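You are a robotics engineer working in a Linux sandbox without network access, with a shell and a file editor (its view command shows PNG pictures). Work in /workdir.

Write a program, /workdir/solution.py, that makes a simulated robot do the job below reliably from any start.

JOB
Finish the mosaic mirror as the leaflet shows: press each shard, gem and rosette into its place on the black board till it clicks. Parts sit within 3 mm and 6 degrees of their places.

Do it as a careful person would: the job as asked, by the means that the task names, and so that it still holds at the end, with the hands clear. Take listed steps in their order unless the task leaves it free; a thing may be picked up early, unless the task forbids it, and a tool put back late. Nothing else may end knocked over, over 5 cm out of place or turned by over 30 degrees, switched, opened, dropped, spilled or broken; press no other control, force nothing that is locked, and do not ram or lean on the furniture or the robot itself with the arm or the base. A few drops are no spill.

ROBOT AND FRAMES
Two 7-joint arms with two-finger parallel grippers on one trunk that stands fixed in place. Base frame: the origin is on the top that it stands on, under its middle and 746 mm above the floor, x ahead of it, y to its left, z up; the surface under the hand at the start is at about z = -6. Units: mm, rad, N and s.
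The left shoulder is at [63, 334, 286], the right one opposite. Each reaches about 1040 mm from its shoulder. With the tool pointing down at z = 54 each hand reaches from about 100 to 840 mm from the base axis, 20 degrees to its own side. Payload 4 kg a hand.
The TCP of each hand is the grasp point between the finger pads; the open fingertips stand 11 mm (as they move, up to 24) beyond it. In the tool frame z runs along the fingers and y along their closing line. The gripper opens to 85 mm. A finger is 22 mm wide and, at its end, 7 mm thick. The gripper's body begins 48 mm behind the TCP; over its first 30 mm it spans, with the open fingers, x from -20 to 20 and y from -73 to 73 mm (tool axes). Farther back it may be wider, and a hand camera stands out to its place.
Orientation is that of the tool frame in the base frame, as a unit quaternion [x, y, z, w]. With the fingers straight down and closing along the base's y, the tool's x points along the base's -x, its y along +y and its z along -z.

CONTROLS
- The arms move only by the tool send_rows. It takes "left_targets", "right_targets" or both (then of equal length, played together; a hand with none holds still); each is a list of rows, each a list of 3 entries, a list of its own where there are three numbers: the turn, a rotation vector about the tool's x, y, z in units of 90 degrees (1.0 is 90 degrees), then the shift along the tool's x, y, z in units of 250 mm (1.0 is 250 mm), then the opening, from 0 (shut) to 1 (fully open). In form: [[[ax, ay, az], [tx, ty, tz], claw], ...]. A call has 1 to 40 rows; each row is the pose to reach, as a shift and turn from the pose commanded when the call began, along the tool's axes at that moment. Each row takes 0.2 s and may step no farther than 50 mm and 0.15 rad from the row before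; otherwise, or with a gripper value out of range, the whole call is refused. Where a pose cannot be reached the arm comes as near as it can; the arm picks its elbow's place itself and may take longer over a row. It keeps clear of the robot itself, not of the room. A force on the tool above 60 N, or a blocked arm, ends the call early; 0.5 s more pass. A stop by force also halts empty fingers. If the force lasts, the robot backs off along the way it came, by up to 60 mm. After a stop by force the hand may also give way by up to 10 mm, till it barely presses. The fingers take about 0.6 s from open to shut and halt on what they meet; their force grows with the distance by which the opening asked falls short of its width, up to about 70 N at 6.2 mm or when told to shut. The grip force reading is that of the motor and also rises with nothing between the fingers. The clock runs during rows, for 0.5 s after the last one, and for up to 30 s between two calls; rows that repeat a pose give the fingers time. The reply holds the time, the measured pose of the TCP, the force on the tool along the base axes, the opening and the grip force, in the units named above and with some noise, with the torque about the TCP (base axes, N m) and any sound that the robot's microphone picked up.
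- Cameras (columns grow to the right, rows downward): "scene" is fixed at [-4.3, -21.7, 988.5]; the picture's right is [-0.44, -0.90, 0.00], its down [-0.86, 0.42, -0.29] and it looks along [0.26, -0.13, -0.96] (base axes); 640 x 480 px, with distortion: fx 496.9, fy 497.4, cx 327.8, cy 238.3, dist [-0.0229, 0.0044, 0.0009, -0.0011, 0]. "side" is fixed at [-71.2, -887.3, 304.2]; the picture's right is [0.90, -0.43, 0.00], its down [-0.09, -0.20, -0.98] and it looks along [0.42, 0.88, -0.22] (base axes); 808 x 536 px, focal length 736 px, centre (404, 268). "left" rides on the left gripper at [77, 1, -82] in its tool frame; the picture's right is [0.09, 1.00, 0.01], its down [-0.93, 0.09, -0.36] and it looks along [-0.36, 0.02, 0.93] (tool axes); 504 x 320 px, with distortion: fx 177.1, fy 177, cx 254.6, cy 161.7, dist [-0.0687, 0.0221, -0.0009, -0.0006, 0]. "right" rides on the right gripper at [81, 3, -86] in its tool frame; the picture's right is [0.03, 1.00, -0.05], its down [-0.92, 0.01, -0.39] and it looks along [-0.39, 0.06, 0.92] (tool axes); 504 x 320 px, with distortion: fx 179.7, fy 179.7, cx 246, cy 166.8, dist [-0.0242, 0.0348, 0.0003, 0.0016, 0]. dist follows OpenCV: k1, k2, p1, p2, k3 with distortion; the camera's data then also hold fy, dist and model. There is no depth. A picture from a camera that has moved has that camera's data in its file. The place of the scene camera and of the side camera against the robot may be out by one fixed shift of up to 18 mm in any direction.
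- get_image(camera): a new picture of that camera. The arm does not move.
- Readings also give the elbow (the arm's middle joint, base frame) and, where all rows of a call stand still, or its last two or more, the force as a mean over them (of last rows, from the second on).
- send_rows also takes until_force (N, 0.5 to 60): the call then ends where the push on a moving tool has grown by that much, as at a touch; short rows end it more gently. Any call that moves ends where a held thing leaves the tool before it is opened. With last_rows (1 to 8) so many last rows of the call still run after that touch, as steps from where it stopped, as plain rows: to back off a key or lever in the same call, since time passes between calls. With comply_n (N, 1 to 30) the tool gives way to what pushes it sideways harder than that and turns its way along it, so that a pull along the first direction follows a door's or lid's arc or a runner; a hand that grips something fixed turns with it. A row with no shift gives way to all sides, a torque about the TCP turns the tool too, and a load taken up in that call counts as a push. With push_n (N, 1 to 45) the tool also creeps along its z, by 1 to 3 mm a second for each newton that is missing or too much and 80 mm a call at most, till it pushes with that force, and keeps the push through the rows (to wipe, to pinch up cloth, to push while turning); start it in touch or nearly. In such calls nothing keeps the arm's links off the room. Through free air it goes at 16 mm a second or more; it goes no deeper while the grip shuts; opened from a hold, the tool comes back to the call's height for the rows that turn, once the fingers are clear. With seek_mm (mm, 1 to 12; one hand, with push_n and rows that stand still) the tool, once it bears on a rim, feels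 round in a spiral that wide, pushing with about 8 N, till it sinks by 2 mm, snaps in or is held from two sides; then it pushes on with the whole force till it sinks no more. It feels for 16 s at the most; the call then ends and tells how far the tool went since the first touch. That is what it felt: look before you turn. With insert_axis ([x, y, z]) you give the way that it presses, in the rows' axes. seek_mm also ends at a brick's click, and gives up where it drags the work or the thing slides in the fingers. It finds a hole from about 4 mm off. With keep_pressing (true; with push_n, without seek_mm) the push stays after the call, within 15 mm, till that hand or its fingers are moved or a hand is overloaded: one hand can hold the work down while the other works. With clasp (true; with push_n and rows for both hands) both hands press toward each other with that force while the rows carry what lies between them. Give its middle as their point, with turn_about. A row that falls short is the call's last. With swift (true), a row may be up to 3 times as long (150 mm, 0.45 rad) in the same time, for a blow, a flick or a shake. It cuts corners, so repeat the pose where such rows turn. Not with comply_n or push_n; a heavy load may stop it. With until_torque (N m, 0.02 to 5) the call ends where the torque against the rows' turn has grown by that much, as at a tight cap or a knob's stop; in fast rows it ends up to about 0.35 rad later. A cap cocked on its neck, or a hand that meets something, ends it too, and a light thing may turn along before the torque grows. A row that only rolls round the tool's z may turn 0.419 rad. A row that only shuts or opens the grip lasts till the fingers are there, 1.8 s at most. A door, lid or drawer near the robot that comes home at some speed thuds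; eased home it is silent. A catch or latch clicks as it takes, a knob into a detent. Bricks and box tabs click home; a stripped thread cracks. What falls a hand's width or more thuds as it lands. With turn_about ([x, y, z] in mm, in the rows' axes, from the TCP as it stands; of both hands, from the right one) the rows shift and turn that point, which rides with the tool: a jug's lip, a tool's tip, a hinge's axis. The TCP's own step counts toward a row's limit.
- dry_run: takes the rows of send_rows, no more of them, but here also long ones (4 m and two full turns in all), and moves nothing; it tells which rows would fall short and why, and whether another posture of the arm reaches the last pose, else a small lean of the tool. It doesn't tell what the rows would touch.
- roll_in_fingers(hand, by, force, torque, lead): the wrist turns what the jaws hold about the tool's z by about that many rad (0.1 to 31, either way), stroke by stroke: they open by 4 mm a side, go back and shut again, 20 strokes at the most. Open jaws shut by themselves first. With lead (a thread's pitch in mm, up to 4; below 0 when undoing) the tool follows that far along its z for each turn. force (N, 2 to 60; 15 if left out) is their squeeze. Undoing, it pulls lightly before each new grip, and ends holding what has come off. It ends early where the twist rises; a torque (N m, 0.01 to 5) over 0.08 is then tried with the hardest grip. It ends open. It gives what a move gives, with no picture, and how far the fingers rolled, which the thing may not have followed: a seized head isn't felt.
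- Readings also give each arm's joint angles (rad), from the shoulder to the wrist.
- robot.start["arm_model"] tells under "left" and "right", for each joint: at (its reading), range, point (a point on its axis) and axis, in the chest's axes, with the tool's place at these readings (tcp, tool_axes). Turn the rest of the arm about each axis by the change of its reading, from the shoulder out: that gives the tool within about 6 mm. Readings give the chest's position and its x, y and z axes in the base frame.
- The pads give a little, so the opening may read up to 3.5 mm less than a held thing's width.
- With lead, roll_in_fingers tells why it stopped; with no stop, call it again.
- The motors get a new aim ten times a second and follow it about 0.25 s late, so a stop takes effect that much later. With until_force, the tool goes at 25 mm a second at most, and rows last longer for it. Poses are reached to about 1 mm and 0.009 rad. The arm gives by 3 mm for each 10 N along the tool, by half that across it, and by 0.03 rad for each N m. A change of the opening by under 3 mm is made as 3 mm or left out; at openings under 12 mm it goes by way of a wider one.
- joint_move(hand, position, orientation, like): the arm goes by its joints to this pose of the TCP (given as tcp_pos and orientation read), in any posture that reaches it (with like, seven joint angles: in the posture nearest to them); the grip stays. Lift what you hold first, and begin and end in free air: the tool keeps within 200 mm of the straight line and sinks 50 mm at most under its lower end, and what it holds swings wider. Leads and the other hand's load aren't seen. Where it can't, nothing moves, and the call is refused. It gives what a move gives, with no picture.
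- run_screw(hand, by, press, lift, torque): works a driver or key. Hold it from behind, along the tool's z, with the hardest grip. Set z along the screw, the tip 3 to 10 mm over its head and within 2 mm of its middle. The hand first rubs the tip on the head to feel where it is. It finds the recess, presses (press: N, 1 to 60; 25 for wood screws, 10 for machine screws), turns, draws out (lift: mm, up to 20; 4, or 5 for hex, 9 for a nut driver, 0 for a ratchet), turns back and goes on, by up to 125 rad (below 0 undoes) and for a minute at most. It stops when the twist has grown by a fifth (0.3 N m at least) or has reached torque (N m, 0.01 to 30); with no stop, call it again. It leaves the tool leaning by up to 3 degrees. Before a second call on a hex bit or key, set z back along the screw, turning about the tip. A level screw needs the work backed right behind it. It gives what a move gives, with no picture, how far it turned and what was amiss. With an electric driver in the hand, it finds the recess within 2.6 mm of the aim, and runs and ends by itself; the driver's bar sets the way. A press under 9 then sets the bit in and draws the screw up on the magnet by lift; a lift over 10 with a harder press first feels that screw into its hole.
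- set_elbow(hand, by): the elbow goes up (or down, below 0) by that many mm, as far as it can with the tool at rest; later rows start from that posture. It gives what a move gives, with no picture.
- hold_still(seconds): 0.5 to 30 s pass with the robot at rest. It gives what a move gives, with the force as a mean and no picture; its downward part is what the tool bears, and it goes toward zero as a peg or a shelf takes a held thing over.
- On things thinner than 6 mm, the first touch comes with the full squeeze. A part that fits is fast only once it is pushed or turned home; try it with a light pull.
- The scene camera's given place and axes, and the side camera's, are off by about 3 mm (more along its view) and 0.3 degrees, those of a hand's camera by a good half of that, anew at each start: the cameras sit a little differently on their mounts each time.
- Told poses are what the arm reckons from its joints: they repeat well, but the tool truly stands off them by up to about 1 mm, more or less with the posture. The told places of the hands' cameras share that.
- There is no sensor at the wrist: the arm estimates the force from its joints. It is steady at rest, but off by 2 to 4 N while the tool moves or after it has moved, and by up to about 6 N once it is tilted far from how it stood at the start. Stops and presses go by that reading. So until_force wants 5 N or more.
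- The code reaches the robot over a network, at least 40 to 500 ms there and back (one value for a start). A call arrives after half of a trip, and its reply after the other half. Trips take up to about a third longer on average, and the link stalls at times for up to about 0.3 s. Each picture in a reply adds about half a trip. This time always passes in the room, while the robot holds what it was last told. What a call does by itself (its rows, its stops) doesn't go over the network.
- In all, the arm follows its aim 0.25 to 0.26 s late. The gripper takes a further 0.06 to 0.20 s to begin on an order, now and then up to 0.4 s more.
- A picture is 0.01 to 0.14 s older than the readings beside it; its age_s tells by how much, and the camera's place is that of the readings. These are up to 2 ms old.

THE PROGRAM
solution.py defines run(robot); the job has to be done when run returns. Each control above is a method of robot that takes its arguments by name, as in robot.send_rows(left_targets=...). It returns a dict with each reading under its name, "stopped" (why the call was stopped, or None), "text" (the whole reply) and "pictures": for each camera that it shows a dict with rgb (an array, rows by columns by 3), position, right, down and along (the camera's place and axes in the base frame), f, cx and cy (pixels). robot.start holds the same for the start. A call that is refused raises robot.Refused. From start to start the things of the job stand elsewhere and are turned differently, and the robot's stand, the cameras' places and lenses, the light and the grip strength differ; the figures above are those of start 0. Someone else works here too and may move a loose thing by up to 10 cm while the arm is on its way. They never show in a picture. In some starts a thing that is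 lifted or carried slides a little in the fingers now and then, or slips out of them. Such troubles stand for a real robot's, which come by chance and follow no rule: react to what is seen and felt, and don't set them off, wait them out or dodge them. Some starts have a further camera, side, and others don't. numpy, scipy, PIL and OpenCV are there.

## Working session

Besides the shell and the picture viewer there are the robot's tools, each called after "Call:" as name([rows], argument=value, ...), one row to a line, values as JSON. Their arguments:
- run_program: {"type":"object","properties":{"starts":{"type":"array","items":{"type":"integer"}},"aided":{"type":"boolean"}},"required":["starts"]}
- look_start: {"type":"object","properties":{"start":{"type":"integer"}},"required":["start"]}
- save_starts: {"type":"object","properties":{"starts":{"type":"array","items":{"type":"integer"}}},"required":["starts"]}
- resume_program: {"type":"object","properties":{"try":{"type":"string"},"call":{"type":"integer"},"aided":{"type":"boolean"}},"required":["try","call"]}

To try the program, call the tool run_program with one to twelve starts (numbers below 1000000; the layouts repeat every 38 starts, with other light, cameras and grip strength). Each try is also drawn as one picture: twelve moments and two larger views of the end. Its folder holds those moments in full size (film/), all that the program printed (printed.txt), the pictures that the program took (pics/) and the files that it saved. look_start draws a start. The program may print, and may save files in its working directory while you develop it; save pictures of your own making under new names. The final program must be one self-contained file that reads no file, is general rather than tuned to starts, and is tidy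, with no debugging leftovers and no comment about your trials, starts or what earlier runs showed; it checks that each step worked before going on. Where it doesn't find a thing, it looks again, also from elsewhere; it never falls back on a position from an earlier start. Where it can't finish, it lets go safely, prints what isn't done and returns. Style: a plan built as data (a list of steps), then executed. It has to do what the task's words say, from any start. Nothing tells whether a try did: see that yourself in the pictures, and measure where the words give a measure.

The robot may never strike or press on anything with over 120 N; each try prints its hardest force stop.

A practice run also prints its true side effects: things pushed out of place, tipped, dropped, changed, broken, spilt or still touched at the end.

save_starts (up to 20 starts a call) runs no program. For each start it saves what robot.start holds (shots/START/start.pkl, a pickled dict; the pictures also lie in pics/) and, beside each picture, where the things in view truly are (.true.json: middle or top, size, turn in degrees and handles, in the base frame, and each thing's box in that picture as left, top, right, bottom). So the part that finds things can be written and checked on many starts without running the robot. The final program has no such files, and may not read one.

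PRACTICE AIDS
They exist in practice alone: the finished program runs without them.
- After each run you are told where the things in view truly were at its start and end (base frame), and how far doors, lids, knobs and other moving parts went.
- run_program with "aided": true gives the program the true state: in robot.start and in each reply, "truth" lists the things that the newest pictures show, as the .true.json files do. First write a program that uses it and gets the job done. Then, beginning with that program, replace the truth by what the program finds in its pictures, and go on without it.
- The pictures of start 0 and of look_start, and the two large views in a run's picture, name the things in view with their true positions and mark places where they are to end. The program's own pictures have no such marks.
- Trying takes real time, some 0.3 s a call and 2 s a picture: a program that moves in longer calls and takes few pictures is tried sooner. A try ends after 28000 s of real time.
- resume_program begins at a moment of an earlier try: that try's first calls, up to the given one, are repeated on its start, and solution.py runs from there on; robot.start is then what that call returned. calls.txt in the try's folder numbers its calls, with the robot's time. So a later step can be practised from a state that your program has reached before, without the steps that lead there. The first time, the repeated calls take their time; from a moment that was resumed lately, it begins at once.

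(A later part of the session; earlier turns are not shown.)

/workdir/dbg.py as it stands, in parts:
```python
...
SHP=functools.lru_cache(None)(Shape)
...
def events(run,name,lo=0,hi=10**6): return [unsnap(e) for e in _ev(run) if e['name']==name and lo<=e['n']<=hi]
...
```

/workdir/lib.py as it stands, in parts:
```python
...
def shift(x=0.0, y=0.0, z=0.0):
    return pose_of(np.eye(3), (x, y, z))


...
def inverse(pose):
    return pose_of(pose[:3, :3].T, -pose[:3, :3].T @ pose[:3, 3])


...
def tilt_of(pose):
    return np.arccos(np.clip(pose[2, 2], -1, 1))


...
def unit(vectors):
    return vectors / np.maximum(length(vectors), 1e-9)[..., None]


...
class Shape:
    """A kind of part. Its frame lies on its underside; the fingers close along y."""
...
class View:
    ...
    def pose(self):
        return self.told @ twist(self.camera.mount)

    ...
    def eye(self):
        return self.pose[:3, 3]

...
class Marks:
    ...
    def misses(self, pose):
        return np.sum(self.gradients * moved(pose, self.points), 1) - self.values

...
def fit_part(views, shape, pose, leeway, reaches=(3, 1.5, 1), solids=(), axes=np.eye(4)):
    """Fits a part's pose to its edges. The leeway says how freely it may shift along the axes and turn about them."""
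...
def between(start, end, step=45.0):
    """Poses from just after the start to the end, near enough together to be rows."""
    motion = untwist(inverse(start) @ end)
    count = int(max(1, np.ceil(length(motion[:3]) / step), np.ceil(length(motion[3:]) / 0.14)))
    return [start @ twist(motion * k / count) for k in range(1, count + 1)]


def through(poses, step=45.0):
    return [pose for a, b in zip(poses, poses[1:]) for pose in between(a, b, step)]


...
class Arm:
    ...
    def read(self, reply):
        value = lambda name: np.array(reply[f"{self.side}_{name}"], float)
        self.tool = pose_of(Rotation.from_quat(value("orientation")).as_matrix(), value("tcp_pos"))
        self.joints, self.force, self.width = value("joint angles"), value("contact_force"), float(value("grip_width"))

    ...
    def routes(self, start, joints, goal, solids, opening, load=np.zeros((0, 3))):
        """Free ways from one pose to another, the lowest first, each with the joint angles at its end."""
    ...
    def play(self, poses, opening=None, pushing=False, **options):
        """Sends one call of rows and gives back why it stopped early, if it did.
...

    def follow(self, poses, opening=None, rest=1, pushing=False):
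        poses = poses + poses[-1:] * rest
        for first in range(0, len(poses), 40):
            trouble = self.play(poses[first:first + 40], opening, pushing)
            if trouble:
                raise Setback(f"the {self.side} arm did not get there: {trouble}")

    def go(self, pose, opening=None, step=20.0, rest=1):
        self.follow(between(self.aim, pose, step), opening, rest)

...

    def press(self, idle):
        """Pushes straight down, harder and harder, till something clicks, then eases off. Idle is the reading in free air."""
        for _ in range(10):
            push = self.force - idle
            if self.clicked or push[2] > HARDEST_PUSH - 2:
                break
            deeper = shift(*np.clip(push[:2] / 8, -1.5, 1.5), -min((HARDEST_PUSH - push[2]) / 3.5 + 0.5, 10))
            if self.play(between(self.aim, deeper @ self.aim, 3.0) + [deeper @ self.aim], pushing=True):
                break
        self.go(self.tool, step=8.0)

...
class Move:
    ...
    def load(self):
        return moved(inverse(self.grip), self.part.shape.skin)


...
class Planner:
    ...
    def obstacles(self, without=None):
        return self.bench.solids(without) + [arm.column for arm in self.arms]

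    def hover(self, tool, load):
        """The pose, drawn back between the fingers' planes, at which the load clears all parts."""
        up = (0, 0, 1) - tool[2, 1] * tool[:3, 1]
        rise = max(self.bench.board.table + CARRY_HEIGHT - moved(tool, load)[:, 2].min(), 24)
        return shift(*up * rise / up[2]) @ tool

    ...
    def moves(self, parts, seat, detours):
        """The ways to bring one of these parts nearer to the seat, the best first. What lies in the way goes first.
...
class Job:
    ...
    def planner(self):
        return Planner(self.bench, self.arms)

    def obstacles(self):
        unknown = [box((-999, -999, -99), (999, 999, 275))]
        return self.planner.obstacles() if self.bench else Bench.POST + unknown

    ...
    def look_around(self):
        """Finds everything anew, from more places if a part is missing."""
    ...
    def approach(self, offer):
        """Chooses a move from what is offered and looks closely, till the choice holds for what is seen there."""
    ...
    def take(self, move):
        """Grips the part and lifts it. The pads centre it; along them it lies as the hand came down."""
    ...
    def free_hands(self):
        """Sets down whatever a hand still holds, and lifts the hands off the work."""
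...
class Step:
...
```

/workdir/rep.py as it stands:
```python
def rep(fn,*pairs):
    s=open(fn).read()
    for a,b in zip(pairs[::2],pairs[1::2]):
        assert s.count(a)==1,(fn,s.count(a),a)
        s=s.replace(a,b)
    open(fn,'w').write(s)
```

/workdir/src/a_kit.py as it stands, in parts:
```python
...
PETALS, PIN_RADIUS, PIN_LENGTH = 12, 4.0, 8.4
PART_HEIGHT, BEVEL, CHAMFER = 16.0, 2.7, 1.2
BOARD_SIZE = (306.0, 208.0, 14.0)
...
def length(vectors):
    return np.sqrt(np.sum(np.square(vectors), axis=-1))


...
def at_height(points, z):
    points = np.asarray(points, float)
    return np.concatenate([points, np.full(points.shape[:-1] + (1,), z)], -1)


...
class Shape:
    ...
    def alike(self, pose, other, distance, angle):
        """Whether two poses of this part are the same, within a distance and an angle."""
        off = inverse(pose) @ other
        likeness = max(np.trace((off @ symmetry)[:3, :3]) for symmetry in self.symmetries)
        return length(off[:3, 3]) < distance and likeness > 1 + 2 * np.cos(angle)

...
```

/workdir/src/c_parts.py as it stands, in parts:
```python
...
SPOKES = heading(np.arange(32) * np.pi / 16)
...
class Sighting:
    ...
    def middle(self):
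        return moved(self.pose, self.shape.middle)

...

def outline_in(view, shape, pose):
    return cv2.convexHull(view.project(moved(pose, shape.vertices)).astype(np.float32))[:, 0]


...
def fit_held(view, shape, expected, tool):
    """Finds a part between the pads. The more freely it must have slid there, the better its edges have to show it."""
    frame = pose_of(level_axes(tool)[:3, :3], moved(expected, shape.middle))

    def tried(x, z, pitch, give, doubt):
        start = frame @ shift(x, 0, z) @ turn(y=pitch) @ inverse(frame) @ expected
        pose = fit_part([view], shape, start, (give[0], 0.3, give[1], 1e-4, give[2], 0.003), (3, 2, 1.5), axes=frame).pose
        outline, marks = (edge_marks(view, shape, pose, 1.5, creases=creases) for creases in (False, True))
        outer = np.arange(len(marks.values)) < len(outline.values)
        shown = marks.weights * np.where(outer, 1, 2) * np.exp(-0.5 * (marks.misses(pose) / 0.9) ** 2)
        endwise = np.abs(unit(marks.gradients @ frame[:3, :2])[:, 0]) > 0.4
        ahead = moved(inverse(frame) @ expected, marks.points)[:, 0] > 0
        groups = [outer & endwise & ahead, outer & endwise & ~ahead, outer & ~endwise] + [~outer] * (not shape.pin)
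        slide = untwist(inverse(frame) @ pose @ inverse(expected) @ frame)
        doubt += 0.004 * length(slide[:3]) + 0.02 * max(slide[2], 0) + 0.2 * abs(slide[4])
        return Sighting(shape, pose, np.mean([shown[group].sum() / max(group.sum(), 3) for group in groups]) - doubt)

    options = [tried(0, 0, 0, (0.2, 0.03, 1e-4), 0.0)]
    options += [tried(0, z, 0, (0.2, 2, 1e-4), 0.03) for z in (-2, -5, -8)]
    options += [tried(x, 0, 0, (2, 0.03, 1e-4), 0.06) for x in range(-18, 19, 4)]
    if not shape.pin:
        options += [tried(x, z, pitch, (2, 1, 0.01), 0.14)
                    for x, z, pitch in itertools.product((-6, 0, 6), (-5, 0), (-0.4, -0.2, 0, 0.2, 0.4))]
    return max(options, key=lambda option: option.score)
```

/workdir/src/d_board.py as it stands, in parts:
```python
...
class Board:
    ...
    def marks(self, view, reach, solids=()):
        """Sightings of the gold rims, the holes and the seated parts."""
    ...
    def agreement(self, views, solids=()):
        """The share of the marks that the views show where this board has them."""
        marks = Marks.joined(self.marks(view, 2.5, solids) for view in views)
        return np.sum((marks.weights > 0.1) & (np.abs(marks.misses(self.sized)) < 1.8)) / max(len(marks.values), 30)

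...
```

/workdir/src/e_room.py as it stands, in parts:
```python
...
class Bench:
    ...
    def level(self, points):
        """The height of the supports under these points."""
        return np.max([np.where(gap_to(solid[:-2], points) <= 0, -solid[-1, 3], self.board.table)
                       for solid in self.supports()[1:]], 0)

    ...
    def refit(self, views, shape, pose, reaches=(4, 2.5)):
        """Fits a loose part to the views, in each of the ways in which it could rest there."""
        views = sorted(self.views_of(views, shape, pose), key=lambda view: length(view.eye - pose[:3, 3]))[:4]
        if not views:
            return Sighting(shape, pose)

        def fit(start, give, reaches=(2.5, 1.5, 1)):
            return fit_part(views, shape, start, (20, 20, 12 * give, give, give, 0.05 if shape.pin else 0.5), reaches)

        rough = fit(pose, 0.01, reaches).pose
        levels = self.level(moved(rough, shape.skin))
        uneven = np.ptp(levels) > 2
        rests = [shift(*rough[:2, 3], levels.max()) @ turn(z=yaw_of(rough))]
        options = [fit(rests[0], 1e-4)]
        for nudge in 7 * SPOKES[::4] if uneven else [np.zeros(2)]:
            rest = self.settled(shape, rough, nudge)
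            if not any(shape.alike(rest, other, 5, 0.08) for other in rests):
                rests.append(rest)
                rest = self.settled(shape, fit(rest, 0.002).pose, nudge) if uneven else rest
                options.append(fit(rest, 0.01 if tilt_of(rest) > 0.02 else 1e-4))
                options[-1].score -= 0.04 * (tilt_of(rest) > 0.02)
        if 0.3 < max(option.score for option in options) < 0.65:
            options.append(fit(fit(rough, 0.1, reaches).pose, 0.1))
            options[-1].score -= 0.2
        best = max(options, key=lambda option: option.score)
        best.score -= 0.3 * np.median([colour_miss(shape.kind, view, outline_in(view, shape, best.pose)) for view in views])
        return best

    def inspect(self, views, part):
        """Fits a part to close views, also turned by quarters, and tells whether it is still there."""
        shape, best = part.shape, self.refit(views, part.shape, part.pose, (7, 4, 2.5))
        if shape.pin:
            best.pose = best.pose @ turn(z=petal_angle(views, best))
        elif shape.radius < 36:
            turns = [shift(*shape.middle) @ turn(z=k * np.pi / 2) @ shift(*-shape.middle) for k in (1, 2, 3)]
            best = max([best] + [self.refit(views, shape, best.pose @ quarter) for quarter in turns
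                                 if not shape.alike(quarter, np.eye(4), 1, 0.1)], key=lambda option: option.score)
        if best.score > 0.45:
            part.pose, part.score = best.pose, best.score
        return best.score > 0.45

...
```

```bash
cd /workdir && cat src/h_job.py; cat build.sh hooks.py tail_dbg.py
```

```text
# ---------------------------------------------------------------- the job

LEAFLET = [("teal", "pink", "yellow", "blue"), ("red", "green", "purple", "orange"), ("gem",) * 2, ("rosette",) * 4]

# Places to look from: along and across the row of trays, the height, and the tool's spin toward the outside.
BOARD_STATIONS = [(0, 0, 190, 0.0), (0, 40, 90, -1.6), (0, 0, 80, 0.0), (0, -40, 90, 1.6)]
TRAY_STATIONS = [(40, 420, 280, -1.2), (70, 310, 200, 1.2), (-70, 300, 220, -0.4)]
MORE_STATIONS = [(-150, 480, 220, 0.0), (130, 330, 170, -1.5), (110, 100, 170, 1.5), (-60, 120, 170, -1.0), (0, 0, 150, 1.2)]


class Job:
    def __init__(self, robot):
        self.robot, self.sounds = robot, []
        self.arms = [Arm(robot, side, self.sounds) for side in ("left", "right")]
        self.scene = Camera((12, 12, 12, 0.005, 0.005, 0.005))
        self.bench = None

    @property
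    def planner(self):
        return Planner(self.bench, self.arms)

    def obstacles(self):
        unknown = [box((-999, -999, -99), (999, 999, 275))]
        return self.planner.obstacles() if self.bench else Bench.POST + unknown

    def park(self, but=None):
        for arm in self.arms:
            if arm is not but:
                arm.park(self.obstacles())

    # -- looking

    def scene_view(self):
        picture = self.robot.get_image(camera="scene")["pictures"]["scene"]
        return View(picture, self.scene, [solid for arm in self.arms for solid in arm.solids()])

    def tour(self, arm, stations):
        """Views from those of the stations that the arm can get to."""
        self.park(but=arm)
        views = []
        for x, y, height, spin in stations:
            point = moved(self.bench.board.row, (x, y * arm.outward, 0))
            with suppress(Setback):
                arm.travel(arm.above(point, height, spin * arm.outward), self.obstacles(), FULL_OPENING)
                views.append(arm.look())
        return views

    def touch_board(self, arm):
        """The height of the board's face, as the fingertips feel it."""
        spots = moved(self.bench.board.sized, at_height(rectangle(224, 116), 0))
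        start = min((arm.above(spot, spot[2] + tip_depth(0) + 10, 0) for spot in spots),
                    key=lambda pose: abs(length(pose[:2, 3] - arm.shoulder[:2]) - 420))
        arm.travel(shift(z=20) @ start, self.obstacles(), 0)
        arm.go(start, rest=0)
        met, height = arm.feel(shift(z=-22) @ start, 6), arm.tool[2, 3] - tip_depth(0)
        arm.go(shift(z=30) @ start, rest=0)
        if not met:
            raise Setback("the board was not felt")
        return height

    def get_bearings(self):
        """Finds the board, and with it how each camera truly sits."""
        self.clear_away()
        cameras = [arm.camera for arm in self.arms]
        for camera in [self.scene, *cameras]:
            camera.mount[:] = 0
        scene = self.scene_view()
        rough = Board.search(scene).fitted([scene], (3, 2, 1.5), leeway=(30, 30, 1, 0.2, 0.05))
        self.bench = bench = Bench(rough)
        wide, close, heights = [], [], []
        for arm in self.arms:
            wide += self.tour(arm, TRAY_STATIONS)
            views = self.tour(arm, BOARD_STATIONS)
            board = bench.board.fitted(views[:1], (8, 6, 4, 2)).right_way_round(views[:1])
            bench.board = board.fitted(views, (6, 3, 2, 1.5), cameras=[arm.camera])
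            if len(views) < 3 or min(bench.board.agreement([view]) for view in views) < 0.6:
                raise Setback("the board is not where it seemed to be")
            heights.append(self.touch_board(arm))
            wide, close = wide + views[:1], close + views
        self.park()
        scene = self.scene_view()
        if np.ptp(heights) > 2 or rough.agreement([scene]) < 0.4 or length((rough.slid([scene]).pose - rough.pose)[:3, 3]) > 2:
            raise Setback("the board has moved")
        bench.board.pose[2, 3] = np.mean(heights)
        bench.board = bench.board.fitted(close, (4, 2, 1.5), leeway=(9, 9, 0.01, 0.1, 0.05), cameras=cameras)
        self.scene.mount[:3] = (bench.board.pose - rough.pose)[:3, 3] @ scene.told[:3, :3]
        bench.board.fitted([scene], (4, 2, 1.5), leeway=[1e-4] * 5, cameras=[self.scene])
        bench.survey([scene, *wide])
        bench.locate([scene, *wide])

    def track_board(self, views, solids=()):
        """Brings the board's pose up to date, and gives how far it has moved."""
        before = self.bench.board
        board = before.slid(views, solids)
        if board.agreement(views, solids) < 0.6:
            more = [] if any(view.camera is self.scene for view in views) else [self.scene_view()]
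            board = find_moved_board(views + more, before, solids).slid(views, solids)
            if board.agreement(views, solids) < 0.5:
                raise Setback("the board is not in sight")
        self.bench.board = board
        return length(moved(board.sized, Board.HOLES) - moved(before.sized, Board.HOLES)).max()

    def look_around(self):
        """Finds everything anew, from more places if a part is missing."""
        views = []
        for stations in (BOARD_STATIONS[:1] + TRAY_STATIONS[::-1], MORE_STATIONS):
            views += [view for arm in sorted(self.arms, key=lambda arm: arm.parked) for view in self.tour(arm, stations)]
            self.park()
            scene = self.scene_view()
            self.track_board([scene, *views])
            self.bench.survey([scene, *views])
            self.bench.locate([scene, *views])
            if len(self.bench.loose) == len(self.bench.wanted()):
                return

    def inspect(self, move):
        """Looks at a part from one side and then from where the fingers go down."""
        arm, over = move.arm, self.planner.hover(move.pick, move.load)
        opening, views = move.part.shape.width + 14, []
        for aside in sorted((shift(z=35) @ over @ shift(y=y) for y in (50, -50)), key=lambda p: length((p - arm.aim)[:3, 3])):
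            if not views:
                with suppress(Setback):
                    arm.travel(aside, self.obstacles(), opening)
                    views.append(arm.look())
        arm.travel(over, self.obstacles(), move.opening)
        views.append(arm.look())
        if not self.bench.inspect(views, move.part):
            raise Setback(f"the {move.part.shape.kind} part is not where it was")

    # -- handling

    def choose(self, moves):
        """The first of the moves that the robot can carry out."""
        for move in moves:
            if self.planner.legs(move):
                self.park(but=move.arm)
                if move.arm.can_follow(*self.planner.legs(move)):
                    return move
        raise Setback("there is no way to take the part")

    def approach(self, offer):
        """Chooses a move from what is offered and looks closely, till the choice holds for what is seen there."""
        move = self.choose(offer())
        for _ in range(4):
            seen, over = move, self.planner.hover(move.pick, move.load)
            self.inspect(seen)
            same = (m for m in itertools.islice(offer(), 4) if m.arm is seen.arm and m.part is seen.part
                    and length(untwist(inverse(over) @ m.pick)[3:]) < 0.3)
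            move = self.choose(itertools.chain(same, offer()))
            if move.arm is seen.arm and move.part is seen.part:
                break
        return move

    def take(self, move):
        """Grips the part and lifts it. The pads centre it; along them it lies as the hand came down."""
        arm, over = move.arm, self.planner.hover(move.pick, move.load)
        arm.travel(over, self.obstacles(), move.opening)
        if arm.feel(move.pick, 9) and length((arm.tool - move.pick)[:3, 3]) > 2:
            raise Setback("the fingers met something on their way down")
        move.grip = move.grip @ twist(untwist(inverse(move.pick) @ arm.tool) * (1, 0, 1, 0, 1, 0))
        arm.grip(0)
        if abs(arm.width - move.part.shape.width) > 3.5:
            arm.grip(max(move.opening, arm.width + 2 * RELEASE_GAP))
            raise Setback("the fingers did not close on the part's sides")
        arm.go(over, step=15.0)

    def aim_at_seat(self, move, seat):
        """Holds the part over its seat, sees how both truly lie, and corrects the move."""
        arm, shape, planner = move.arm, move.part.shape, self.planner
        for _ in range(3):
            over = planner.hover(move.place, move.load)
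            arm.travel(over, planner.obstacles(move.part), load=move.load)
            if arm.width < shape.width - 5:
                raise Setback("the part has slipped out")
            view = arm.look()
            held = fit_held(view, shape, arm.tool @ inverse(move.grip), arm.tool)
            print("held", round(held.score, 2), untwist(move.grip @ inverse(arm.tool) @ held.pose) * [1, 1, 1, 57, 57, 57])  # DBG
            move.grip = inverse(held.pose) @ arm.tool
            self.track_board([view], [held.solid] + [part.solid for part in self.bench.loose if part is not move.part])
            move.goal = self.bench.board.pose @ seat
            change = untwist(inverse(over) @ planner.hover(move.place, move.load))
            if length(change[:3]) < 10 and length(change[3:]) < 0.15:
                return

    def let_go(self, move):
        move.arm.grip(move.part.shape.width + 2 * RELEASE_GAP)
        move.part.pose, move.part.pressed = move.goal, False
        move.arm.go(shift(z=35) @ move.arm.aim)

    def insert(self, move):
        """Takes the part to its seat and presses it in, unless it stays too high to be in it."""
        arm, shape, seat = move.arm, move.part.shape, inverse(self.bench.board.pose) @ move.goal
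        self.take(move)
        for width in (4, 7, 10):
            self.aim_at_seat(move, seat)
            arm.follow(through([arm.aim] + [shift(z=z) @ move.place for z in (21, 8 + shape.pin)], 10.0))
            idle = arm.force
            arm.feel(shift(z=-8) @ move.place, 6)
            print("contact", untwist(inverse(move.goal) @ arm.tool @ inverse(move.grip))[:3], arm.clicked)  # DBG
            if shape.pin and not arm.clicked and (arm.tool - move.place)[2, 3] > 3:
                arm.seek(width)
                print("sought", untwist(inverse(move.goal) @ arm.tool @ inverse(move.grip))[:3], arm.clicked)  # DBG
            if arm.clicked or (arm.tool - move.place)[2, 3] < 6.5:
                arm.press(idle)
                break
        self.let_go(move)

    def touch(self, move):
        """Rests the shut fingertips on the part, and gives the force that was read in free air."""
        arm = move.arm
        arm.travel(shift(z=10) @ move.pick, self.obstacles(), 0)
        idle = arm.force
        if not arm.feel(shift(z=-10) @ move.pick, 5):
            raise Setback("the part was not felt")
        return idle

    def press_from_above(self, move):
        move.arm.press(self.touch(move))
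        move.part.pressed = True
        move.arm.go(shift(z=35) @ move.arm.aim, move.part.shape.width + 14)

    def lay_down(self, move):
        """Puts the part where it can be taken better."""
        arm = move.arm
        self.take(move)
        arm.travel(self.planner.hover(move.place, move.load), self.planner.obstacles(move.part), load=move.load)
        arm.feel(shift(z=-6) @ move.place, 6)
        self.let_go(move)

    def drag(self, move):
        arm = move.arm
        self.touch(move)
        start = shift(z=-2.5) @ arm.aim
        arm.follow(through([arm.aim, start, start, move.place @ inverse(move.pick) @ start], 8.0), pushing=True)
        move.part.pose = move.goal
        arm.go(shift(z=30) @ arm.aim)

    def sits(self, move, seat):
        """Looks whether the part that the arm has just left is in its seat."""
        bench, shape, view = self.bench, move.part.shape, move.arm.look()
        self.track_board([view], [part.solid for part in bench.loose])
        place = bench.board.pose @ seat
        seen = fit_part([view], shape, place, (2, 2, 0.05, 1e-3, 1e-3, 0.02), solids=bench.board.mosaic())
        print("seated", round(seen.score, 2), untwist(inverse(place) @ seen.pose)[[0, 1, 5]] * [1, 1, 57], bench.board.pose[:2, 3], round(yaw_of(bench.board.pose) * 57.3, 1))  # DBG
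        return seen.score > 0.3 and shape.alike(seen.pose, place, 3.0, np.radians(6))

    def fit(self, kind, number):
        """Brings a part of this kind into its seat with this number, till it has clicked and is seen to sit there."""
        bench, shape = self.bench, self.bench.shapes[kind]
        actions = {"fit": self.insert, "press": self.press_from_above, "lay": self.lay_down, "drag": self.drag}
        seat, detours = shape.seats[number], 0
        for _ in range(7):
            parts = [part for part in bench.loose if part.shape is shape]
            if not parts:
                raise Setback(f"no {kind} part is in sight")
            move = self.approach(lambda: self.planner.moves(parts, bench.board.pose @ seat, detours))
            print("==", kind, move.action, move.arm.side, move.part.middle, f"s{move.part.score:.2f} tilt{tilt_of(move.part.pose):.2f} lean{np.arccos(-move.grip[2, 2]):.2f} c{move.cost:.1f}")  # DBG
            actions[move.action](move)
            detours += move.action in ("lay", "drag")
            if move.arm.clicked and move.part in parts and self.sits(move, seat):
                bench.loose.remove(move.part)
                bench.board.seated.append((shape, seat))
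                self.sounds.clear()
                return
        raise Setback("the part does not click into its seat")

    # -- the plan

    def free_hands(self):
        """Sets down whatever a hand still holds, and lifts the hands off the work."""
        for arm in self.arms:
            with suppress(Setback):
                if arm.opening == 0 and arm.width > 8:
                    arm.feel(shift(z=-120) @ arm.aim, 6)
                    arm.grip(arm.width + 2 * RELEASE_GAP)
                if arm.aim[2, 3] < 90:
                    arm.go(shift(z=95 - arm.aim[2, 3]) @ arm.aim)

    def clear_away(self):
        self.free_hands()
        for arm in self.arms:
            with suppress(Setback):
                arm.park(self.obstacles())
        self.park()

    def carry_out(self, step):
        """Tries a step several times, with a fresh look after each setback. Tells whether it worked."""
        for attempt in range(step.tries):
            try:
                if attempt and step.looks_again:
                    self.look_around()
                step.action(self, *step.arguments)
                return True
            except (Setback, self.robot.Refused) as trouble:
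                print(f"{step.name}: {trouble}")
                self.free_hands()
        return False


@dataclass
class Step:
    name: str
    action: object
    arguments: tuple = ()
    tries: int = 4
    looks_again: bool = False


def build_plan():
    plan = [Step("find the board and the parts", Job.get_bearings)]
    for kinds in LEAFLET:
        for k, kind in enumerate(kinds):
            number = kinds[:k].count(kind)
            name = f"the {kind} shard" if kind in SHARDS else f"{kind} {number + 1}"
            plan.append(Step(f"press in {name}", Job.fit, (kind, number), tries=8, looks_again=True))
    return plan + [Step("move the hands clear", Job.clear_away)]


def run(robot):
    job, plan = Job(robot), build_plan()
    for k, step in enumerate(plan):
        if not job.carry_out(step):
            with suppress(Setback, robot.Refused):
                job.clear_away()
            print("Not done:", "; ".join(step.name for step in plan[k:]))
            return
    print("The mosaic mirror is finished.")
cd /workdir; cat src/[a-z]_*.py > lib.py
if [ "$1" = final ]; then grep -v '# DBG' lib.py > solution.py; else cat lib.py hooks.py tail_dbg.py > solution.py; fi


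def install_hooks(G, count, events):
    memo = {}

    def snap(o):
        n = type(o).__name__
        if n == "Shape":
            return {"@": n, "kind": o.kind, "scale": o.scale}
        if n == "Arm":
            return {"@": n, **{k: snap(v) for k, v in vars(o).items() if k not in ("robot", "hulls")}, "hulls": {}}
        if n in ("View", "Camera", "Board", "Bench", "Sighting", "Move"):
            d = {k: snap(v) for k, v in vars(o).items() if k != "rgb"}
            if n == "View":
                d["rgb"] = memo.setdefault(id(o.rgb), (o.rgb, o.rgb.astype(np.uint8)))[1]
            return {"@": n, **d}
        if isinstance(o, (list, tuple)):
            return type(o)(map(snap, o))
        if isinstance(o, dict):
            return {k: snap(v) for k, v in o.items()}
        return o.copy() if isinstance(o, np.ndarray) else o if isinstance(o, (int, float, str, bool, np.generic)) else None

    def hook(owner, name):
        f = getattr(G[owner], name) if owner else G[name]

        def g(*a, **k):
            state = lambda: snap([{"bench": x.bench, "arms": x.arms} if type(x).__name__ in ("Job", "Planner") else x for x in a])
            e = {"n": count(), "name": name, "args": state()}
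            events.append(e)
            r = f(*a, **k)
            e["after"], e["result"] = state(), snap(r)
            return r
        setattr(G[owner], name, g) if owner else G.__setitem__(name, g)
    for owner, name in (("Bench", "inspect"), ("Bench", "locate"), ("Job", "track_board"), ("Planner", "moves"), ("", "fit_held")):
        hook(owner, name)


np.set_printoptions(precision=1, suppress=True, linewidth=200)
_run = run


def run(robot):
    import builtins, pickle, time, traceback
    calls, out, real = [], open("log.txt", "w"), builtins.print

    def log(*a):
        real(f"[{len(calls)}]", *a, file=out, flush=True)
        if len(a) < 3 and isinstance(a[0], str) and " " in a[0]:
            real(f"[{len(calls)}]", " ".join(map(str, a))[:150])
    globals()["print"] = log

    class Spy:
        start, Refused = robot.start, robot.Refused

        def __getattr__(self, name):
            def call(**k):
                try:
                    r = getattr(robot, name)(**k)
                except robot.Refused as e:
                    calls.append((name, k, str(e))); log("REFUSED", name, str(e)[:200]); raise
                calls.append((name, k, {a: b for a, b in r.items() if a != "truth"}))
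                if r.get("heard") and name != "dry_run":
                    side = "left" if "left_targets" in k else "right"
                    log("heard", r["heard"], r.get(side + "_contact_force"))
                if name == "dry_run" and "every row" not in r["text"]:
                    log("dry", "-", r["text"][:170].replace("\n", " "))
                return r
            return call
    t, events = time.process_time(), []
    install_hooks(globals(), lambda: len(calls), events)
    try:
        _run(Spy())
    finally:
        log("cpu", round(time.process_time() - t), "s")
        pickle.dump((robot.start, calls), open("calls.pkl", "wb"))
        pickle.dump(events, open("events.pkl", "wb"))
```

```bash
cd /workdir && cat dbg.py t20.py insp.py brief.py rep.py; ls runs; ls runs/* | head -80; nproc; free -g
```

```text
from lib import *
import pickle
np.set_printoptions(precision=2,suppress=True,linewidth=170)
def crop(view,sights,size=240,centre=None,half=None):
    s=sights[0] if sights else None
    if centre is None:
        u=view.project(moved(s.pose,s.shape.vertices)); centre=(u.min(0)+u.max(0))/2; half=np.ptp(u,axis=0).max()*.65+4
    k=size/2/half
    M=np.array([[k,0,size/2-k*centre[0]],[0,k,size/2-k*centre[1]]])
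    im=cv2.warpAffine(np.clip(view.rgb,0,255).astype(np.uint8)[:,:,::-1].copy(),M,(size,size),flags=cv2.INTER_CUBIC)
    for s in sights:
        f=lambda X:((view.project(moved(s.pose,X))-centre)*k+size/2)
        h=cv2.convexHull(f(s.shape.vertices).astype(np.float32))
        cv2.polylines(im,[np.round(h*16).astype(np.int32)],True,(255,255,0),1,cv2.LINE_AA,4)
        for a,b in s.shape.creases(moved(inverse(s.pose),view.eye)):
            cv2.polylines(im,[np.round(f(np.array([a,b]))*16).astype(np.int32)],False,(0,0,0),1,cv2.LINE_AA,4)
    return im
def label(im,t,y=12): cv2.putText(im,t,(2,y),0,.42,(0,0,0),3); cv2.putText(im,t,(2,y),0,.42,(255,255,255),1); return im
def sheet(ims,cols,fn='v/o.png'):
    ims=list(ims)
    while len(ims)%cols: ims.append(ims[0]*0)
    cv2.imwrite(fn,np.vstack([np.hstack(ims[i:i+cols]) for i in range(0,len(ims),cols)]))
def tool_of(r,h): return pose_of(Rotation.from_quat(r[h+'_orientation']).as_matrix(),r[h+'_tcp_pos'])
def kind_of(t):
    w=t['name'].split()
    return w[0] if w[-1]=='shard' else w[-1] if w[-1] in('gem','rosette') else None
def true_pose(t,shape):
    seat=shape.seats[0].copy(); seat[:3,3]=0
    v=moved(seat,shape.vertices); c=(v.min(0)+v.max(0))/2
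    if shape.pin: c[2]=(15*shape.scale-shape.pin)/2
    return shift(*t['centre'])@turn(z=np.radians(t['yaw']))@shift(*-c)@seat
def true_board(T):
    b=[t for t in T if 'board' in t['name']][0]; s=b['size'][0]/306
    return Board(shift(*b['centre'])@turn(z=np.radians(b['yaw']))@shift(0,-11.65*s,4.7*s),s)
import glob
def mkview(d):
    v=View.__new__(View); v.__dict__.update(d); v.rgb=v.rgb.astype(np.float32)
    if 'mount' in d: v.camera=CAMS.setdefault(tuple(d['mount']),Camera(None,d['mount']))
    return v
CAMS={}
def survey(s):
    f=sorted(glob.glob(f'runs/00[89]_start{s}/log.pkl'))[-1]
    L,b,T=pickle.load(open(f,'rb'))
    return [mkview(d) for t,d in L],Board(b['pose'],b['scale'])
def bgr(v,size=None):
    im=np.clip(v.rgb,0,255).astype(np.uint8)[:,:,::-1].copy()
    return cv2.resize(im,size,interpolation=cv2.INTER_AREA) if size else im
SURV=[0,2,5,6,7,10,11,17,18,37]
def draw_solid(im,v,solid,col,k=1,zmin=None):
    from scipy.spatial import HalfspaceIntersection
    from scipy.optimize import linprog
    if zmin is not None: solid=np.vstack([solid,(0,0,-1,zmin)])
    c=linprog([0,0,0,-1],A_ub=np.column_stack([solid[:,:3],np.ones(len(solid))]),b_ub=-solid[:,3],bounds=(None,None)).x[:3]
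    P=HalfspaceIntersection(solid,c).intersections; on=np.abs(P@solid[:,:3].T+solid[:,3])<1e-4
    for i in range(len(P)):
        for j in range(i):
            if (on[i]&on[j]).sum()>=2:
                u=v.project(np.linspace(P[i],P[j],12))*k
                if np.abs(u).max()<3000: cv2.polylines(im,[np.round(u*16).astype(np.int32)],False,col,1,cv2.LINE_AA,4)
import lib,functools
SHP=functools.lru_cache(None)(Shape)
def unsnap(o):
    if isinstance(o,(list,tuple)): return type(o)(map(unsnap,o))
    if isinstance(o,dict):
        if '@' not in o: return {k:unsnap(v) for k,v in o.items()}
        if o['@']=='Shape': return SHP(o['kind'],o['scale'])
        if o['@']=='Camera': return CAMS.setdefault(tuple(o['mount'])+tuple(o['grey'])+tuple(o['leeway']),Camera(o['leeway'],o['mount'].copy(),o['grey']))
        c=getattr(lib,o['@']); x=c.__new__(c); x.__dict__.update({k:unsnap(v) for k,v in o.items() if k!='@'})
        if o['@']=='View': x.rgb=x.rgb.astype(np.float32)
        return x
    return o.copy() if isinstance(o,np.ndarray) else o
@functools.lru_cache(2)
def _ev(run): return pickle.load(open(sorted(glob.glob(f'runs/*{run}/events.pkl'))[-1],'rb'))
def events(run,name,lo=0,hi=10**6): return [unsnap(e) for e in _ev(run) if e['name']==name and lo<=e['n']<=hi]
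def scene_of(v,bench,k=1):
    im=bgr(v,tuple(v.size*k))
    for p in bench.loose:
        if v.sees(p.middle[None])[0]: cv2.polylines(im,[np.round((outline_in(v,p.shape,p.pose)+.5)*k*16-8).astype(np.int32)],True,(255,255,0),1,cv2.LINE_AA,4)
    for t in bench.trays: draw_solid(im,v,placed(prism(rectangle(*TRAY_SIZE[:2])*bench.board.scale,-1,0),t),(0,0,255),k)
    draw_solid(im,v,bench.board.solids()[0],(0,255,0),k,bench.board.pose[2,3]-1)
    return im
from dbg import *
import sys
np.set_printoptions(precision=1)
for r in sys.argv[1:]:
  for e in events('start'+r,'inspect'):
    if not e['result']: continue
    b,views,p=e['after']
    if tilt_of(p.pose)>.02 and e['n']!=154: continue
    if e['n']==154: p=e['args'][2]
    best=None
    d=unit((p.middle-views[-1].eye))
    for k in (-3,-1.5,0,1.5,3):
      for j in (-2,0,2):
        f=fit_part(views,p.shape,shift(*d*k+j*unit(d*[1,1,0]))@p.pose,(20,20,1,1e-4,1e-4,.5 if not p.shape.pin else .01),(1.5,1,1))
        if best is None or f.score>best.score: best=f
    g=fit_part(views,p.shape,p.pose,(20,20,1,1e-4,1e-4,.5 if not p.shape.pin else .01),(2.5,1.5,1))
    print(r,e['n'],p.shape.kind[:4],p.middle[:2].round(),'%.2f'%outline_score(views,p.shape,p.pose),'free %.2f'%g.score,g.middle-p.middle,'multi %.2f'%best.score,best.middle-p.middle)
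"""insp.py run:n ... : inspection views with before (left) / after fits"""
from dbg import *
import sys
ims=[]
for a in sys.argv[1:]:
    r,n=a.split(':'); e=events('start'+r,'inspect',0,int(n))[-1]; b,views,p=e['after']
    print(a,e['n'],e['result'],p.middle,round(p.score,2),round(tilt_of(p.pose),2),'before',e['args'][2].middle)
    views=(views*2)[-2:]
    ims.append(np.hstack([label(crop(v,[p],320),a) for v in views]+[scene_of(views[0],b)]))
sheet(ims,1 if len(ims)<4 else 2)
import sys,re,glob
for pat in sys.argv[1:]:
  for d in sorted(glob.glob('runs/'+pat+'*')):
    out=''
    for l in open(d+'/log.txt'):
        n,t=l.rstrip().split(' ',1); nums=re.findall(r'-?\d+\.?\d*',t)
        if t.startswith('=='): w=t.split(); out+=f"\n{n}{w[1][:4]} {w[2]} {w[3][0]} ({float(nums[0]):.0f},{float(nums[1]):.0f},{float(nums[2]):.0f}) "+' '.join(x for x in w[-4:] if not x.endswith('0.00'))
        elif t.startswith('held'): out+=f" |h{nums[0]} {nums[1]},{nums[3]},{float(nums[5]):.0f}"
        elif t.startswith(('contact','sought')): out+=f" {t[:2]}{nums[0]},{nums[1]},{nums[2]}"
        elif t.startswith('heard'): out+=' '+t.split()[1].upper()+(f"{float(nums[-1]):.0f}" if nums else '')
        elif t.startswith('seated'): out+=f" |s{nums[0]} {nums[1]},{nums[2]},{nums[3]}"
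        elif t.startswith('dry'): out+='.'
        else: out+='\n'+n+t[:140]
    print(d,out)
def rep(fn,*pairs):
    s=open(fn).read()
    for a,b in zip(pairs[::2],pairs[1::2]):
        assert s.count(a)==1,(fn,s.count(a),a)
        s=s.replace(a,b)
    open(fn,'w').write(s)
003_start3
004_start3
005_start3
006_start3
007_start3
008_start5
008_start6
009_start0
009_start10
009_start11
009_start17
009_start18
009_start2
009_start37
009_start7
010_start3
011_start3
011_start6
012_start11
012_start3
013_start38
013_start43
013_start45
013_start52
runs/003_start3:
calls.txt
film
film.png
log.pkl
pics
printed.txt
solution.py

runs/004_start3:
calls.txt
film
film.png
log.pkl
pics
printed.txt
solution.py

runs/005_start3:
calls.txt
film
film.png
log.pkl
pics
printed.txt
solution.py

runs/006_start3:
calls.txt
film
film.png
pics
printed.txt
solution.py

runs/007_start3:
calls.txt
film
film.png
pics
printed.txt
solution.py

runs/008_start5:
calls.txt
film
film.png
log.pkl
pics
printed.txt
solution.py

runs/008_start6:
calls.txt
film
film.png
log.pkl
pics
printed.txt
solution.py

runs/009_start0:
calls.txt
film
film.png
pics
printed.txt
solution.py

runs/009_start10:
calls.txt
film
film.png
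log.pkl
pics
printed.txt
solution.py

runs/009_start11:
calls.txt
2
               total        used        free      shared  buff/cache   available
Mem:               3           0           3           0           0           3
Swap:              0           0           0
```

```bash
cd /workdir && cat > t21.py <<'EOF'
from dbg import *
import sys, lib
data=[]
for r in ('38','43','45','52'):
  for e in events('start'+r,'inspect'):
    if not e['result']: continue
    b,views,p=e['after']
    if tilt_of(p.pose)>.02 or p.shape.pin or len(views)<2: continue
    data.append((r,views,p))
print(len(data))
def test(H,B,C):
    lib.PART_HEIGHT,lib.BEVEL,lib.CHAMFER=H,B,C
    sc=[];zs=[]
    for r,views,p in data:
        sh=Shape(p.shape.kind,p.shape.scale)
        d=unit((p.middle-views[-1].eye)*[1,1,0])
        f=max((fit_part(views,sh,shift(*d*k)@p.pose,(20,20,1e-3,1e-4,1e-4,.5),(2,1.5,1)) for k in (-3,0,3)),key=lambda f:f.score)
        g=fit_part(views,sh,f.pose,(20,20,3,1e-4,1e-4,.5),(1.5,1,1))
        sc.append((f.score,g.score)); zs.append(g.pose[2,3]-f.pose[2,3])
    print(H,B,C,np.mean(sc,0).round(3).tolist(),'z',np.median(zs).round(2),[round(float(np.median([z for z,d in zip(zs,data) if d[0]==r])),1) for r in ('38','43','45','52')])
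for a in ((16,2.7,1.2),(17,2.7,1.2),(16,2.0,1.2),(16,1.5,1.2),(16.5,2.2,1.2),(17,2.7,2.0),(16.5,2.2,2.0)): test(*a)
EOF
time python t21.py
```

```text
48
16 2.7 1.2 [0.825, 0.834] z 1.19 [0.9, 1.2, 0.9, 1.4]
17 2.7 1.2 [0.823, 0.822] z 0.23 [0.1, 0.2, 0.2, 0.3]
16 2.0 1.2 [0.826, 0.828] z 0.53 [0.2, 0.5, 0.3, 0.7]
16 1.5 1.2 [0.818, 0.819] z 0.09 [0.0, -0.0, 0.0, 0.3]
16.5 2.2 1.2 [0.822, 0.823] z 0.25 [0.1, 0.2, 0.1, 0.4]
17 2.7 2.0 [0.833, 0.833] z 0.29 [0.1, 0.3, 0.1, 0.6]
16.5 2.2 2.0 [0.833, 0.834] z 0.32 [0.0, 0.3, 0.2, 0.5]
real	0m22.777s
user	0m22.308s
sys	0m0.506s
```

```bash
cd /workdir && python - <<'EOF'
import json,glob
for s in (0,3,7):
    f=sorted(glob.glob(f'shots/{s}/pics/*scene*.true.json'))[0]
    T=json.load(open(f)); T=T if isinstance(T,list) else T.get('things',T)
    b=[t for t in T if 'board' in t['name']][0]; sc=b['size'][0]/306
    print(s,sc,[(t['name'],round(t['size'][2]/sc,2)) for t in T if 'shard' in t['name'] or 'gem' in t['name'] or 'ros' in t['name']][:14:3])
EOF
sed -i 's/^for a in .*/for a in ((16,1.8,2.0),(16,2.0,2.5),(16,1.5,2.0),(16,2.2,2.2),(16.3,2.0,2.0),(16.5,2.5,2.5)): test(*a)/' t21.py; python t21.py
```

```text
0 0.9084967320261438 [('blue shard', 16.51), ('teal shard', 16.51), ('green shard', 16.51), ('white gem', 16.51), ('gold rosette', 23.12)]
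3 1.0196078431372548 [('blue shard', 15.69), ('teal shard', 15.69), ('green shard', 15.69), ('white gem', 15.69), ('gold rosette', 23.54)]
7 0.8856209150326797 [('blue shard', 15.81), ('teal shard', 15.81), ('green shard', 15.81), ('white gem', 15.81), ('gold rosette', 23.71)]
48
16 1.8 2.0 [0.834, 0.835] z 0.43 [0.1, 0.4, 0.3, 0.7]
16 2.0 2.5 [0.836, 0.84] z 0.75 [0.4, 0.8, 0.5, 0.9]
16 1.5 2.0 [0.83, 0.83] z 0.11 [-0.2, 0.1, 0.1, 0.4]
16 2.2 2.2 [0.833, 0.84] z 0.84 [0.5, 0.9, 0.7, 1.1]
16.3 2.0 2.0 [0.833, 0.834] z 0.31 [-0.0, 0.3, 0.2, 0.5]
16.5 2.5 2.5 [0.835, 0.84] z 0.64 [0.4, 0.7, 0.4, 1.0]
```

```bash
cd /workdir && python - <<'EOF'
from rep import rep
rep('src/a_kit.py',"PART_HEIGHT, BEVEL, CHAMFER = 16.0, 2.7, 1.2","PART_HEIGHT, BEVEL, CHAMFER = 16.0, 1.8, 2.0")
rep('src/d_board.py',
"""        return np.sum((marks.weights > 0.1) & (np.abs(marks.misses(self.sized)) < 1.8)) / max(len(marks.values), 30)""",
"""        near = np.abs(marks.misses(self.sized)) < 1.3 + length(marks.gradients)
        return np.sum(near & (marks.weights > 0.1)) / max(len(marks.values), 30)""")
rep('src/e_room.py',
"""        options = [fit(rests[0], 1e-4)]
""","""        options = [fit(rests[0], 1e-4)]
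        options[0].score -= 0.15 * (self.level(options[0].middle + at_height(5 * SPOKES, 0)).max() < levels.max() - 4)
""",
"""        shape, best = part.shape, self.refit(views, part.shape, part.pose, (7, 4, 2.5))
""","""        shape, away = part.shape, unit((part.middle - views[-1].eye) * (1, 1, 0))
        options = [self.refit(views, shape, shift(*by * away) @ part.pose, (2,)) for by in (0, -3, 3)]
        best = best_of(options + [self.refit(views, shape, part.pose, (7, 4, 2.5))])
""",
"""            best = max([best] + [self.refit(views, shape, best.pose @ quarter) for quarter in turns
                                 if not shape.alike(quarter, np.eye(4), 1, 0.1)], key=lambda option: option.score)""",
"""            best = best_of([best] + [self.refit(views, shape, best.pose @ quarter) for quarter in turns
                                     if not shape.alike(quarter, np.eye(4), 1, 0.1)])""",
"""        if 0.3 < max(option.score for option in options) < 0.65:""","""        if 0.3 < best_of(options).score < 0.65:""",
"""        best = max(options, key=lambda option: option.score)
        best.score -= 0.3""","""        best = best_of(options)
        best.score -= 0.3""")
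rep('src/c_parts.py',"""def outline_in(view""","""def best_of(sightings):
    return max(sightings, key=lambda sighting: sighting.score)


def outline_in(view""",
"    return max(options, key=lambda option: option.score)","    return best_of(options)")
EOF
sh build.sh
cat > t22.py <<'EOF'
"""re-run inspections with the current code"""
from dbg import *
import sys,time
np.set_printoptions(precision=1)
for r in sys.argv[1:]:
  t=time.process_time(); E=events('start'+r,'inspect')
  for e in E:
    b,views,p=e['args']; old=e['after'][2]; p0=p.middle
    b.shapes={k:SHP(k,v.scale) for k,v in b.shapes.items()}
    ok=b.inspect(views,p)
    d=p.middle-old.middle
    if ok!=e['result'] or length(d)>1.0 or abs(tilt_of(p.pose)-tilt_of(old.pose))>.03 or p.score<.65:
        print(r,e['n'],p.shape.kind[:4],p.middle.round(),e['result'],ok,'s %.2f->%.2f'%(old.score,p.score),'tilt %.2f->%.2f'%(tilt_of(old.pose),tilt_of(p.pose)),'vs old',d,'vs prior',p.middle-p0)
  print(r,len(E),round((time.process_time()-t)/len(E),2),'s each')
EOF
python t22.py 38 43 45 52
```

```text
38 119 yell [93. 71.  1.] True True s 0.57->0.56 tilt 0.00->0.00 vs old [ 0.3 -0.  -0. ] vs prior [ 0.7  0.7 -0. ]
38 200 gree [280. 215.  13.] True True s 0.63->0.79 tilt 0.00->0.00 vs old [-0.   2.9  0. ] vs prior [ 0.1 -0.6 -0. ]
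38 14 0.23 s each
43 95 pink [360. 313.  11.] True True s 0.71->0.71 tilt 0.00->0.00 vs old [ 1.  -1.9  0. ] vs prior [ 0.7 -0.4 -0. ]
43 154 pink [395. 325.  11.] True True s 0.64->0.85 tilt 0.20->0.00 vs old [-1.1 -4.6  3. ] vs prior [ 0.5 -0.8 -0. ]
43 192 pink [395. 325.  11.] True True s 0.64->0.83 tilt 0.00->0.00 vs old [-0.7 -3.5  0. ] vs prior [ 0.  -1.1 -0. ]
43 254 blue [ 332. -214.   11.] True True s 0.77->0.89 tilt 0.00->0.00 vs old [-0.5 -4.8  0. ] vs prior [ 0.5 -0.3 -0. ]
43 327 red [238. 418.   6.] True True s 0.89->0.90 tilt 0.21->0.15 vs old [0.1 0.2 0.5] vs prior [ 1.  -0.3 -0.1]
43 22 0.21 s each
45 97 pink [329. 231.  14.] True True s 0.75->0.82 tilt 0.00->0.00 vs old [ 1.3 -1.   0. ] vs prior [ 0.1 -0.   0. ]
45 240 oran [ 269. -358.    9.] True True s 0.80->0.84 tilt 0.00->0.38 vs old [ 0.8  0.7 -4.6] vs prior [-0.2  0.9 -0.3]
45 440 gem [ 356. -205.   18.] True True s 0.52->0.65 tilt 0.00->0.00 vs old [ 1.9 -2.6  0. ] vs prior [ 1.4 -1.1  0. ]
45 19 0.25 s each
52 253 red [ 313. -219.   15.] True True s 0.75->0.77 tilt 0.00->0.00 vs old [-0.3 -2.   0. ] vs prior [ 1.3 -0.3  0. ]
52 16 0.2 s each
```

```bash
cd /workdir && python - <<'EOF'
from rep import rep
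rep('src/h_job.py',
"""        start = shift(z=-2.5) @ arm.aim
        arm.follow(through([arm.aim, start, start, move.place @ inverse(move.pick) @ start], 8.0), pushing=True)
""","""        arm.wipe(move.place @ inverse(move.pick) @ arm.aim)
""")
rep('src/f_arm.py',
"""    def press(self, idle):""","""    def wipe(self, pose):
        \"\"\"Goes slowly to a pose, with a light push on what is under the fingertips.\"\"\"
        self.play([self.aim] * 3 + between(self.aim, pose, 4.0), push_n=10)

    def press(self, idle):""",
"""    def follow(self, poses, opening=None, rest=1, pushing=False):""","""    def follow(self, poses, opening=None, rest=1):""",
"""opening, pushing)
            if trouble:""","""opening)
            if trouble:""")
EOF
cat > exp_drop.py <<'EOF'


def drop_all(job):
    rng = np.random.default_rng(int(abs(job.bench.board.pose[0, 3]) * 100))
    bench = job.bench
    for number in range(4):
        shape = bench.shapes["rosette"]
        parts = [p for p in bench.loose if p.shape is shape]
        seat = shape.seats[number]
        try:
            move = job.approach(lambda: job.planner.moves(parts, bench.board.pose @ seat, 0))
            job.take(move)
        except Setback as e:
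            print("setback", str(e)); job.free_hands(); continue
        arm = move.arm
        over = job.planner.hover(move.place, move.load)
        poses, _ = next(arm.routes(arm.aim, arm.joints, over, job.planner.obstacles(move.part), arm.width, move.load))
        rows = arm.rows(poses[:40], 0)
        r = rows[arm.side + "_targets"]
        k = rng.integers(0, max(len(r) - 3, 1))
        for row in r[k:]:
            row[2] = 0.42
        arm.read(job.robot.send_rows(**rows)); arm.aim, arm.opening = arm.tool, 36
        print("dropped", number, k, len(r))
        bench.loose.remove(move.part)
        arm.go(shift(z=40) @ arm.aim)
    job.look_around()


def build_plan():
    return [Step("find", Job.get_bearings), Step("drop", drop_all, tries=1)]
EOF
sh build.sh; cat lib.py exp_drop.py hooks.py tail_dbg.py > solution.py; python undefined.py lib.py
```

```text
(no output)
```

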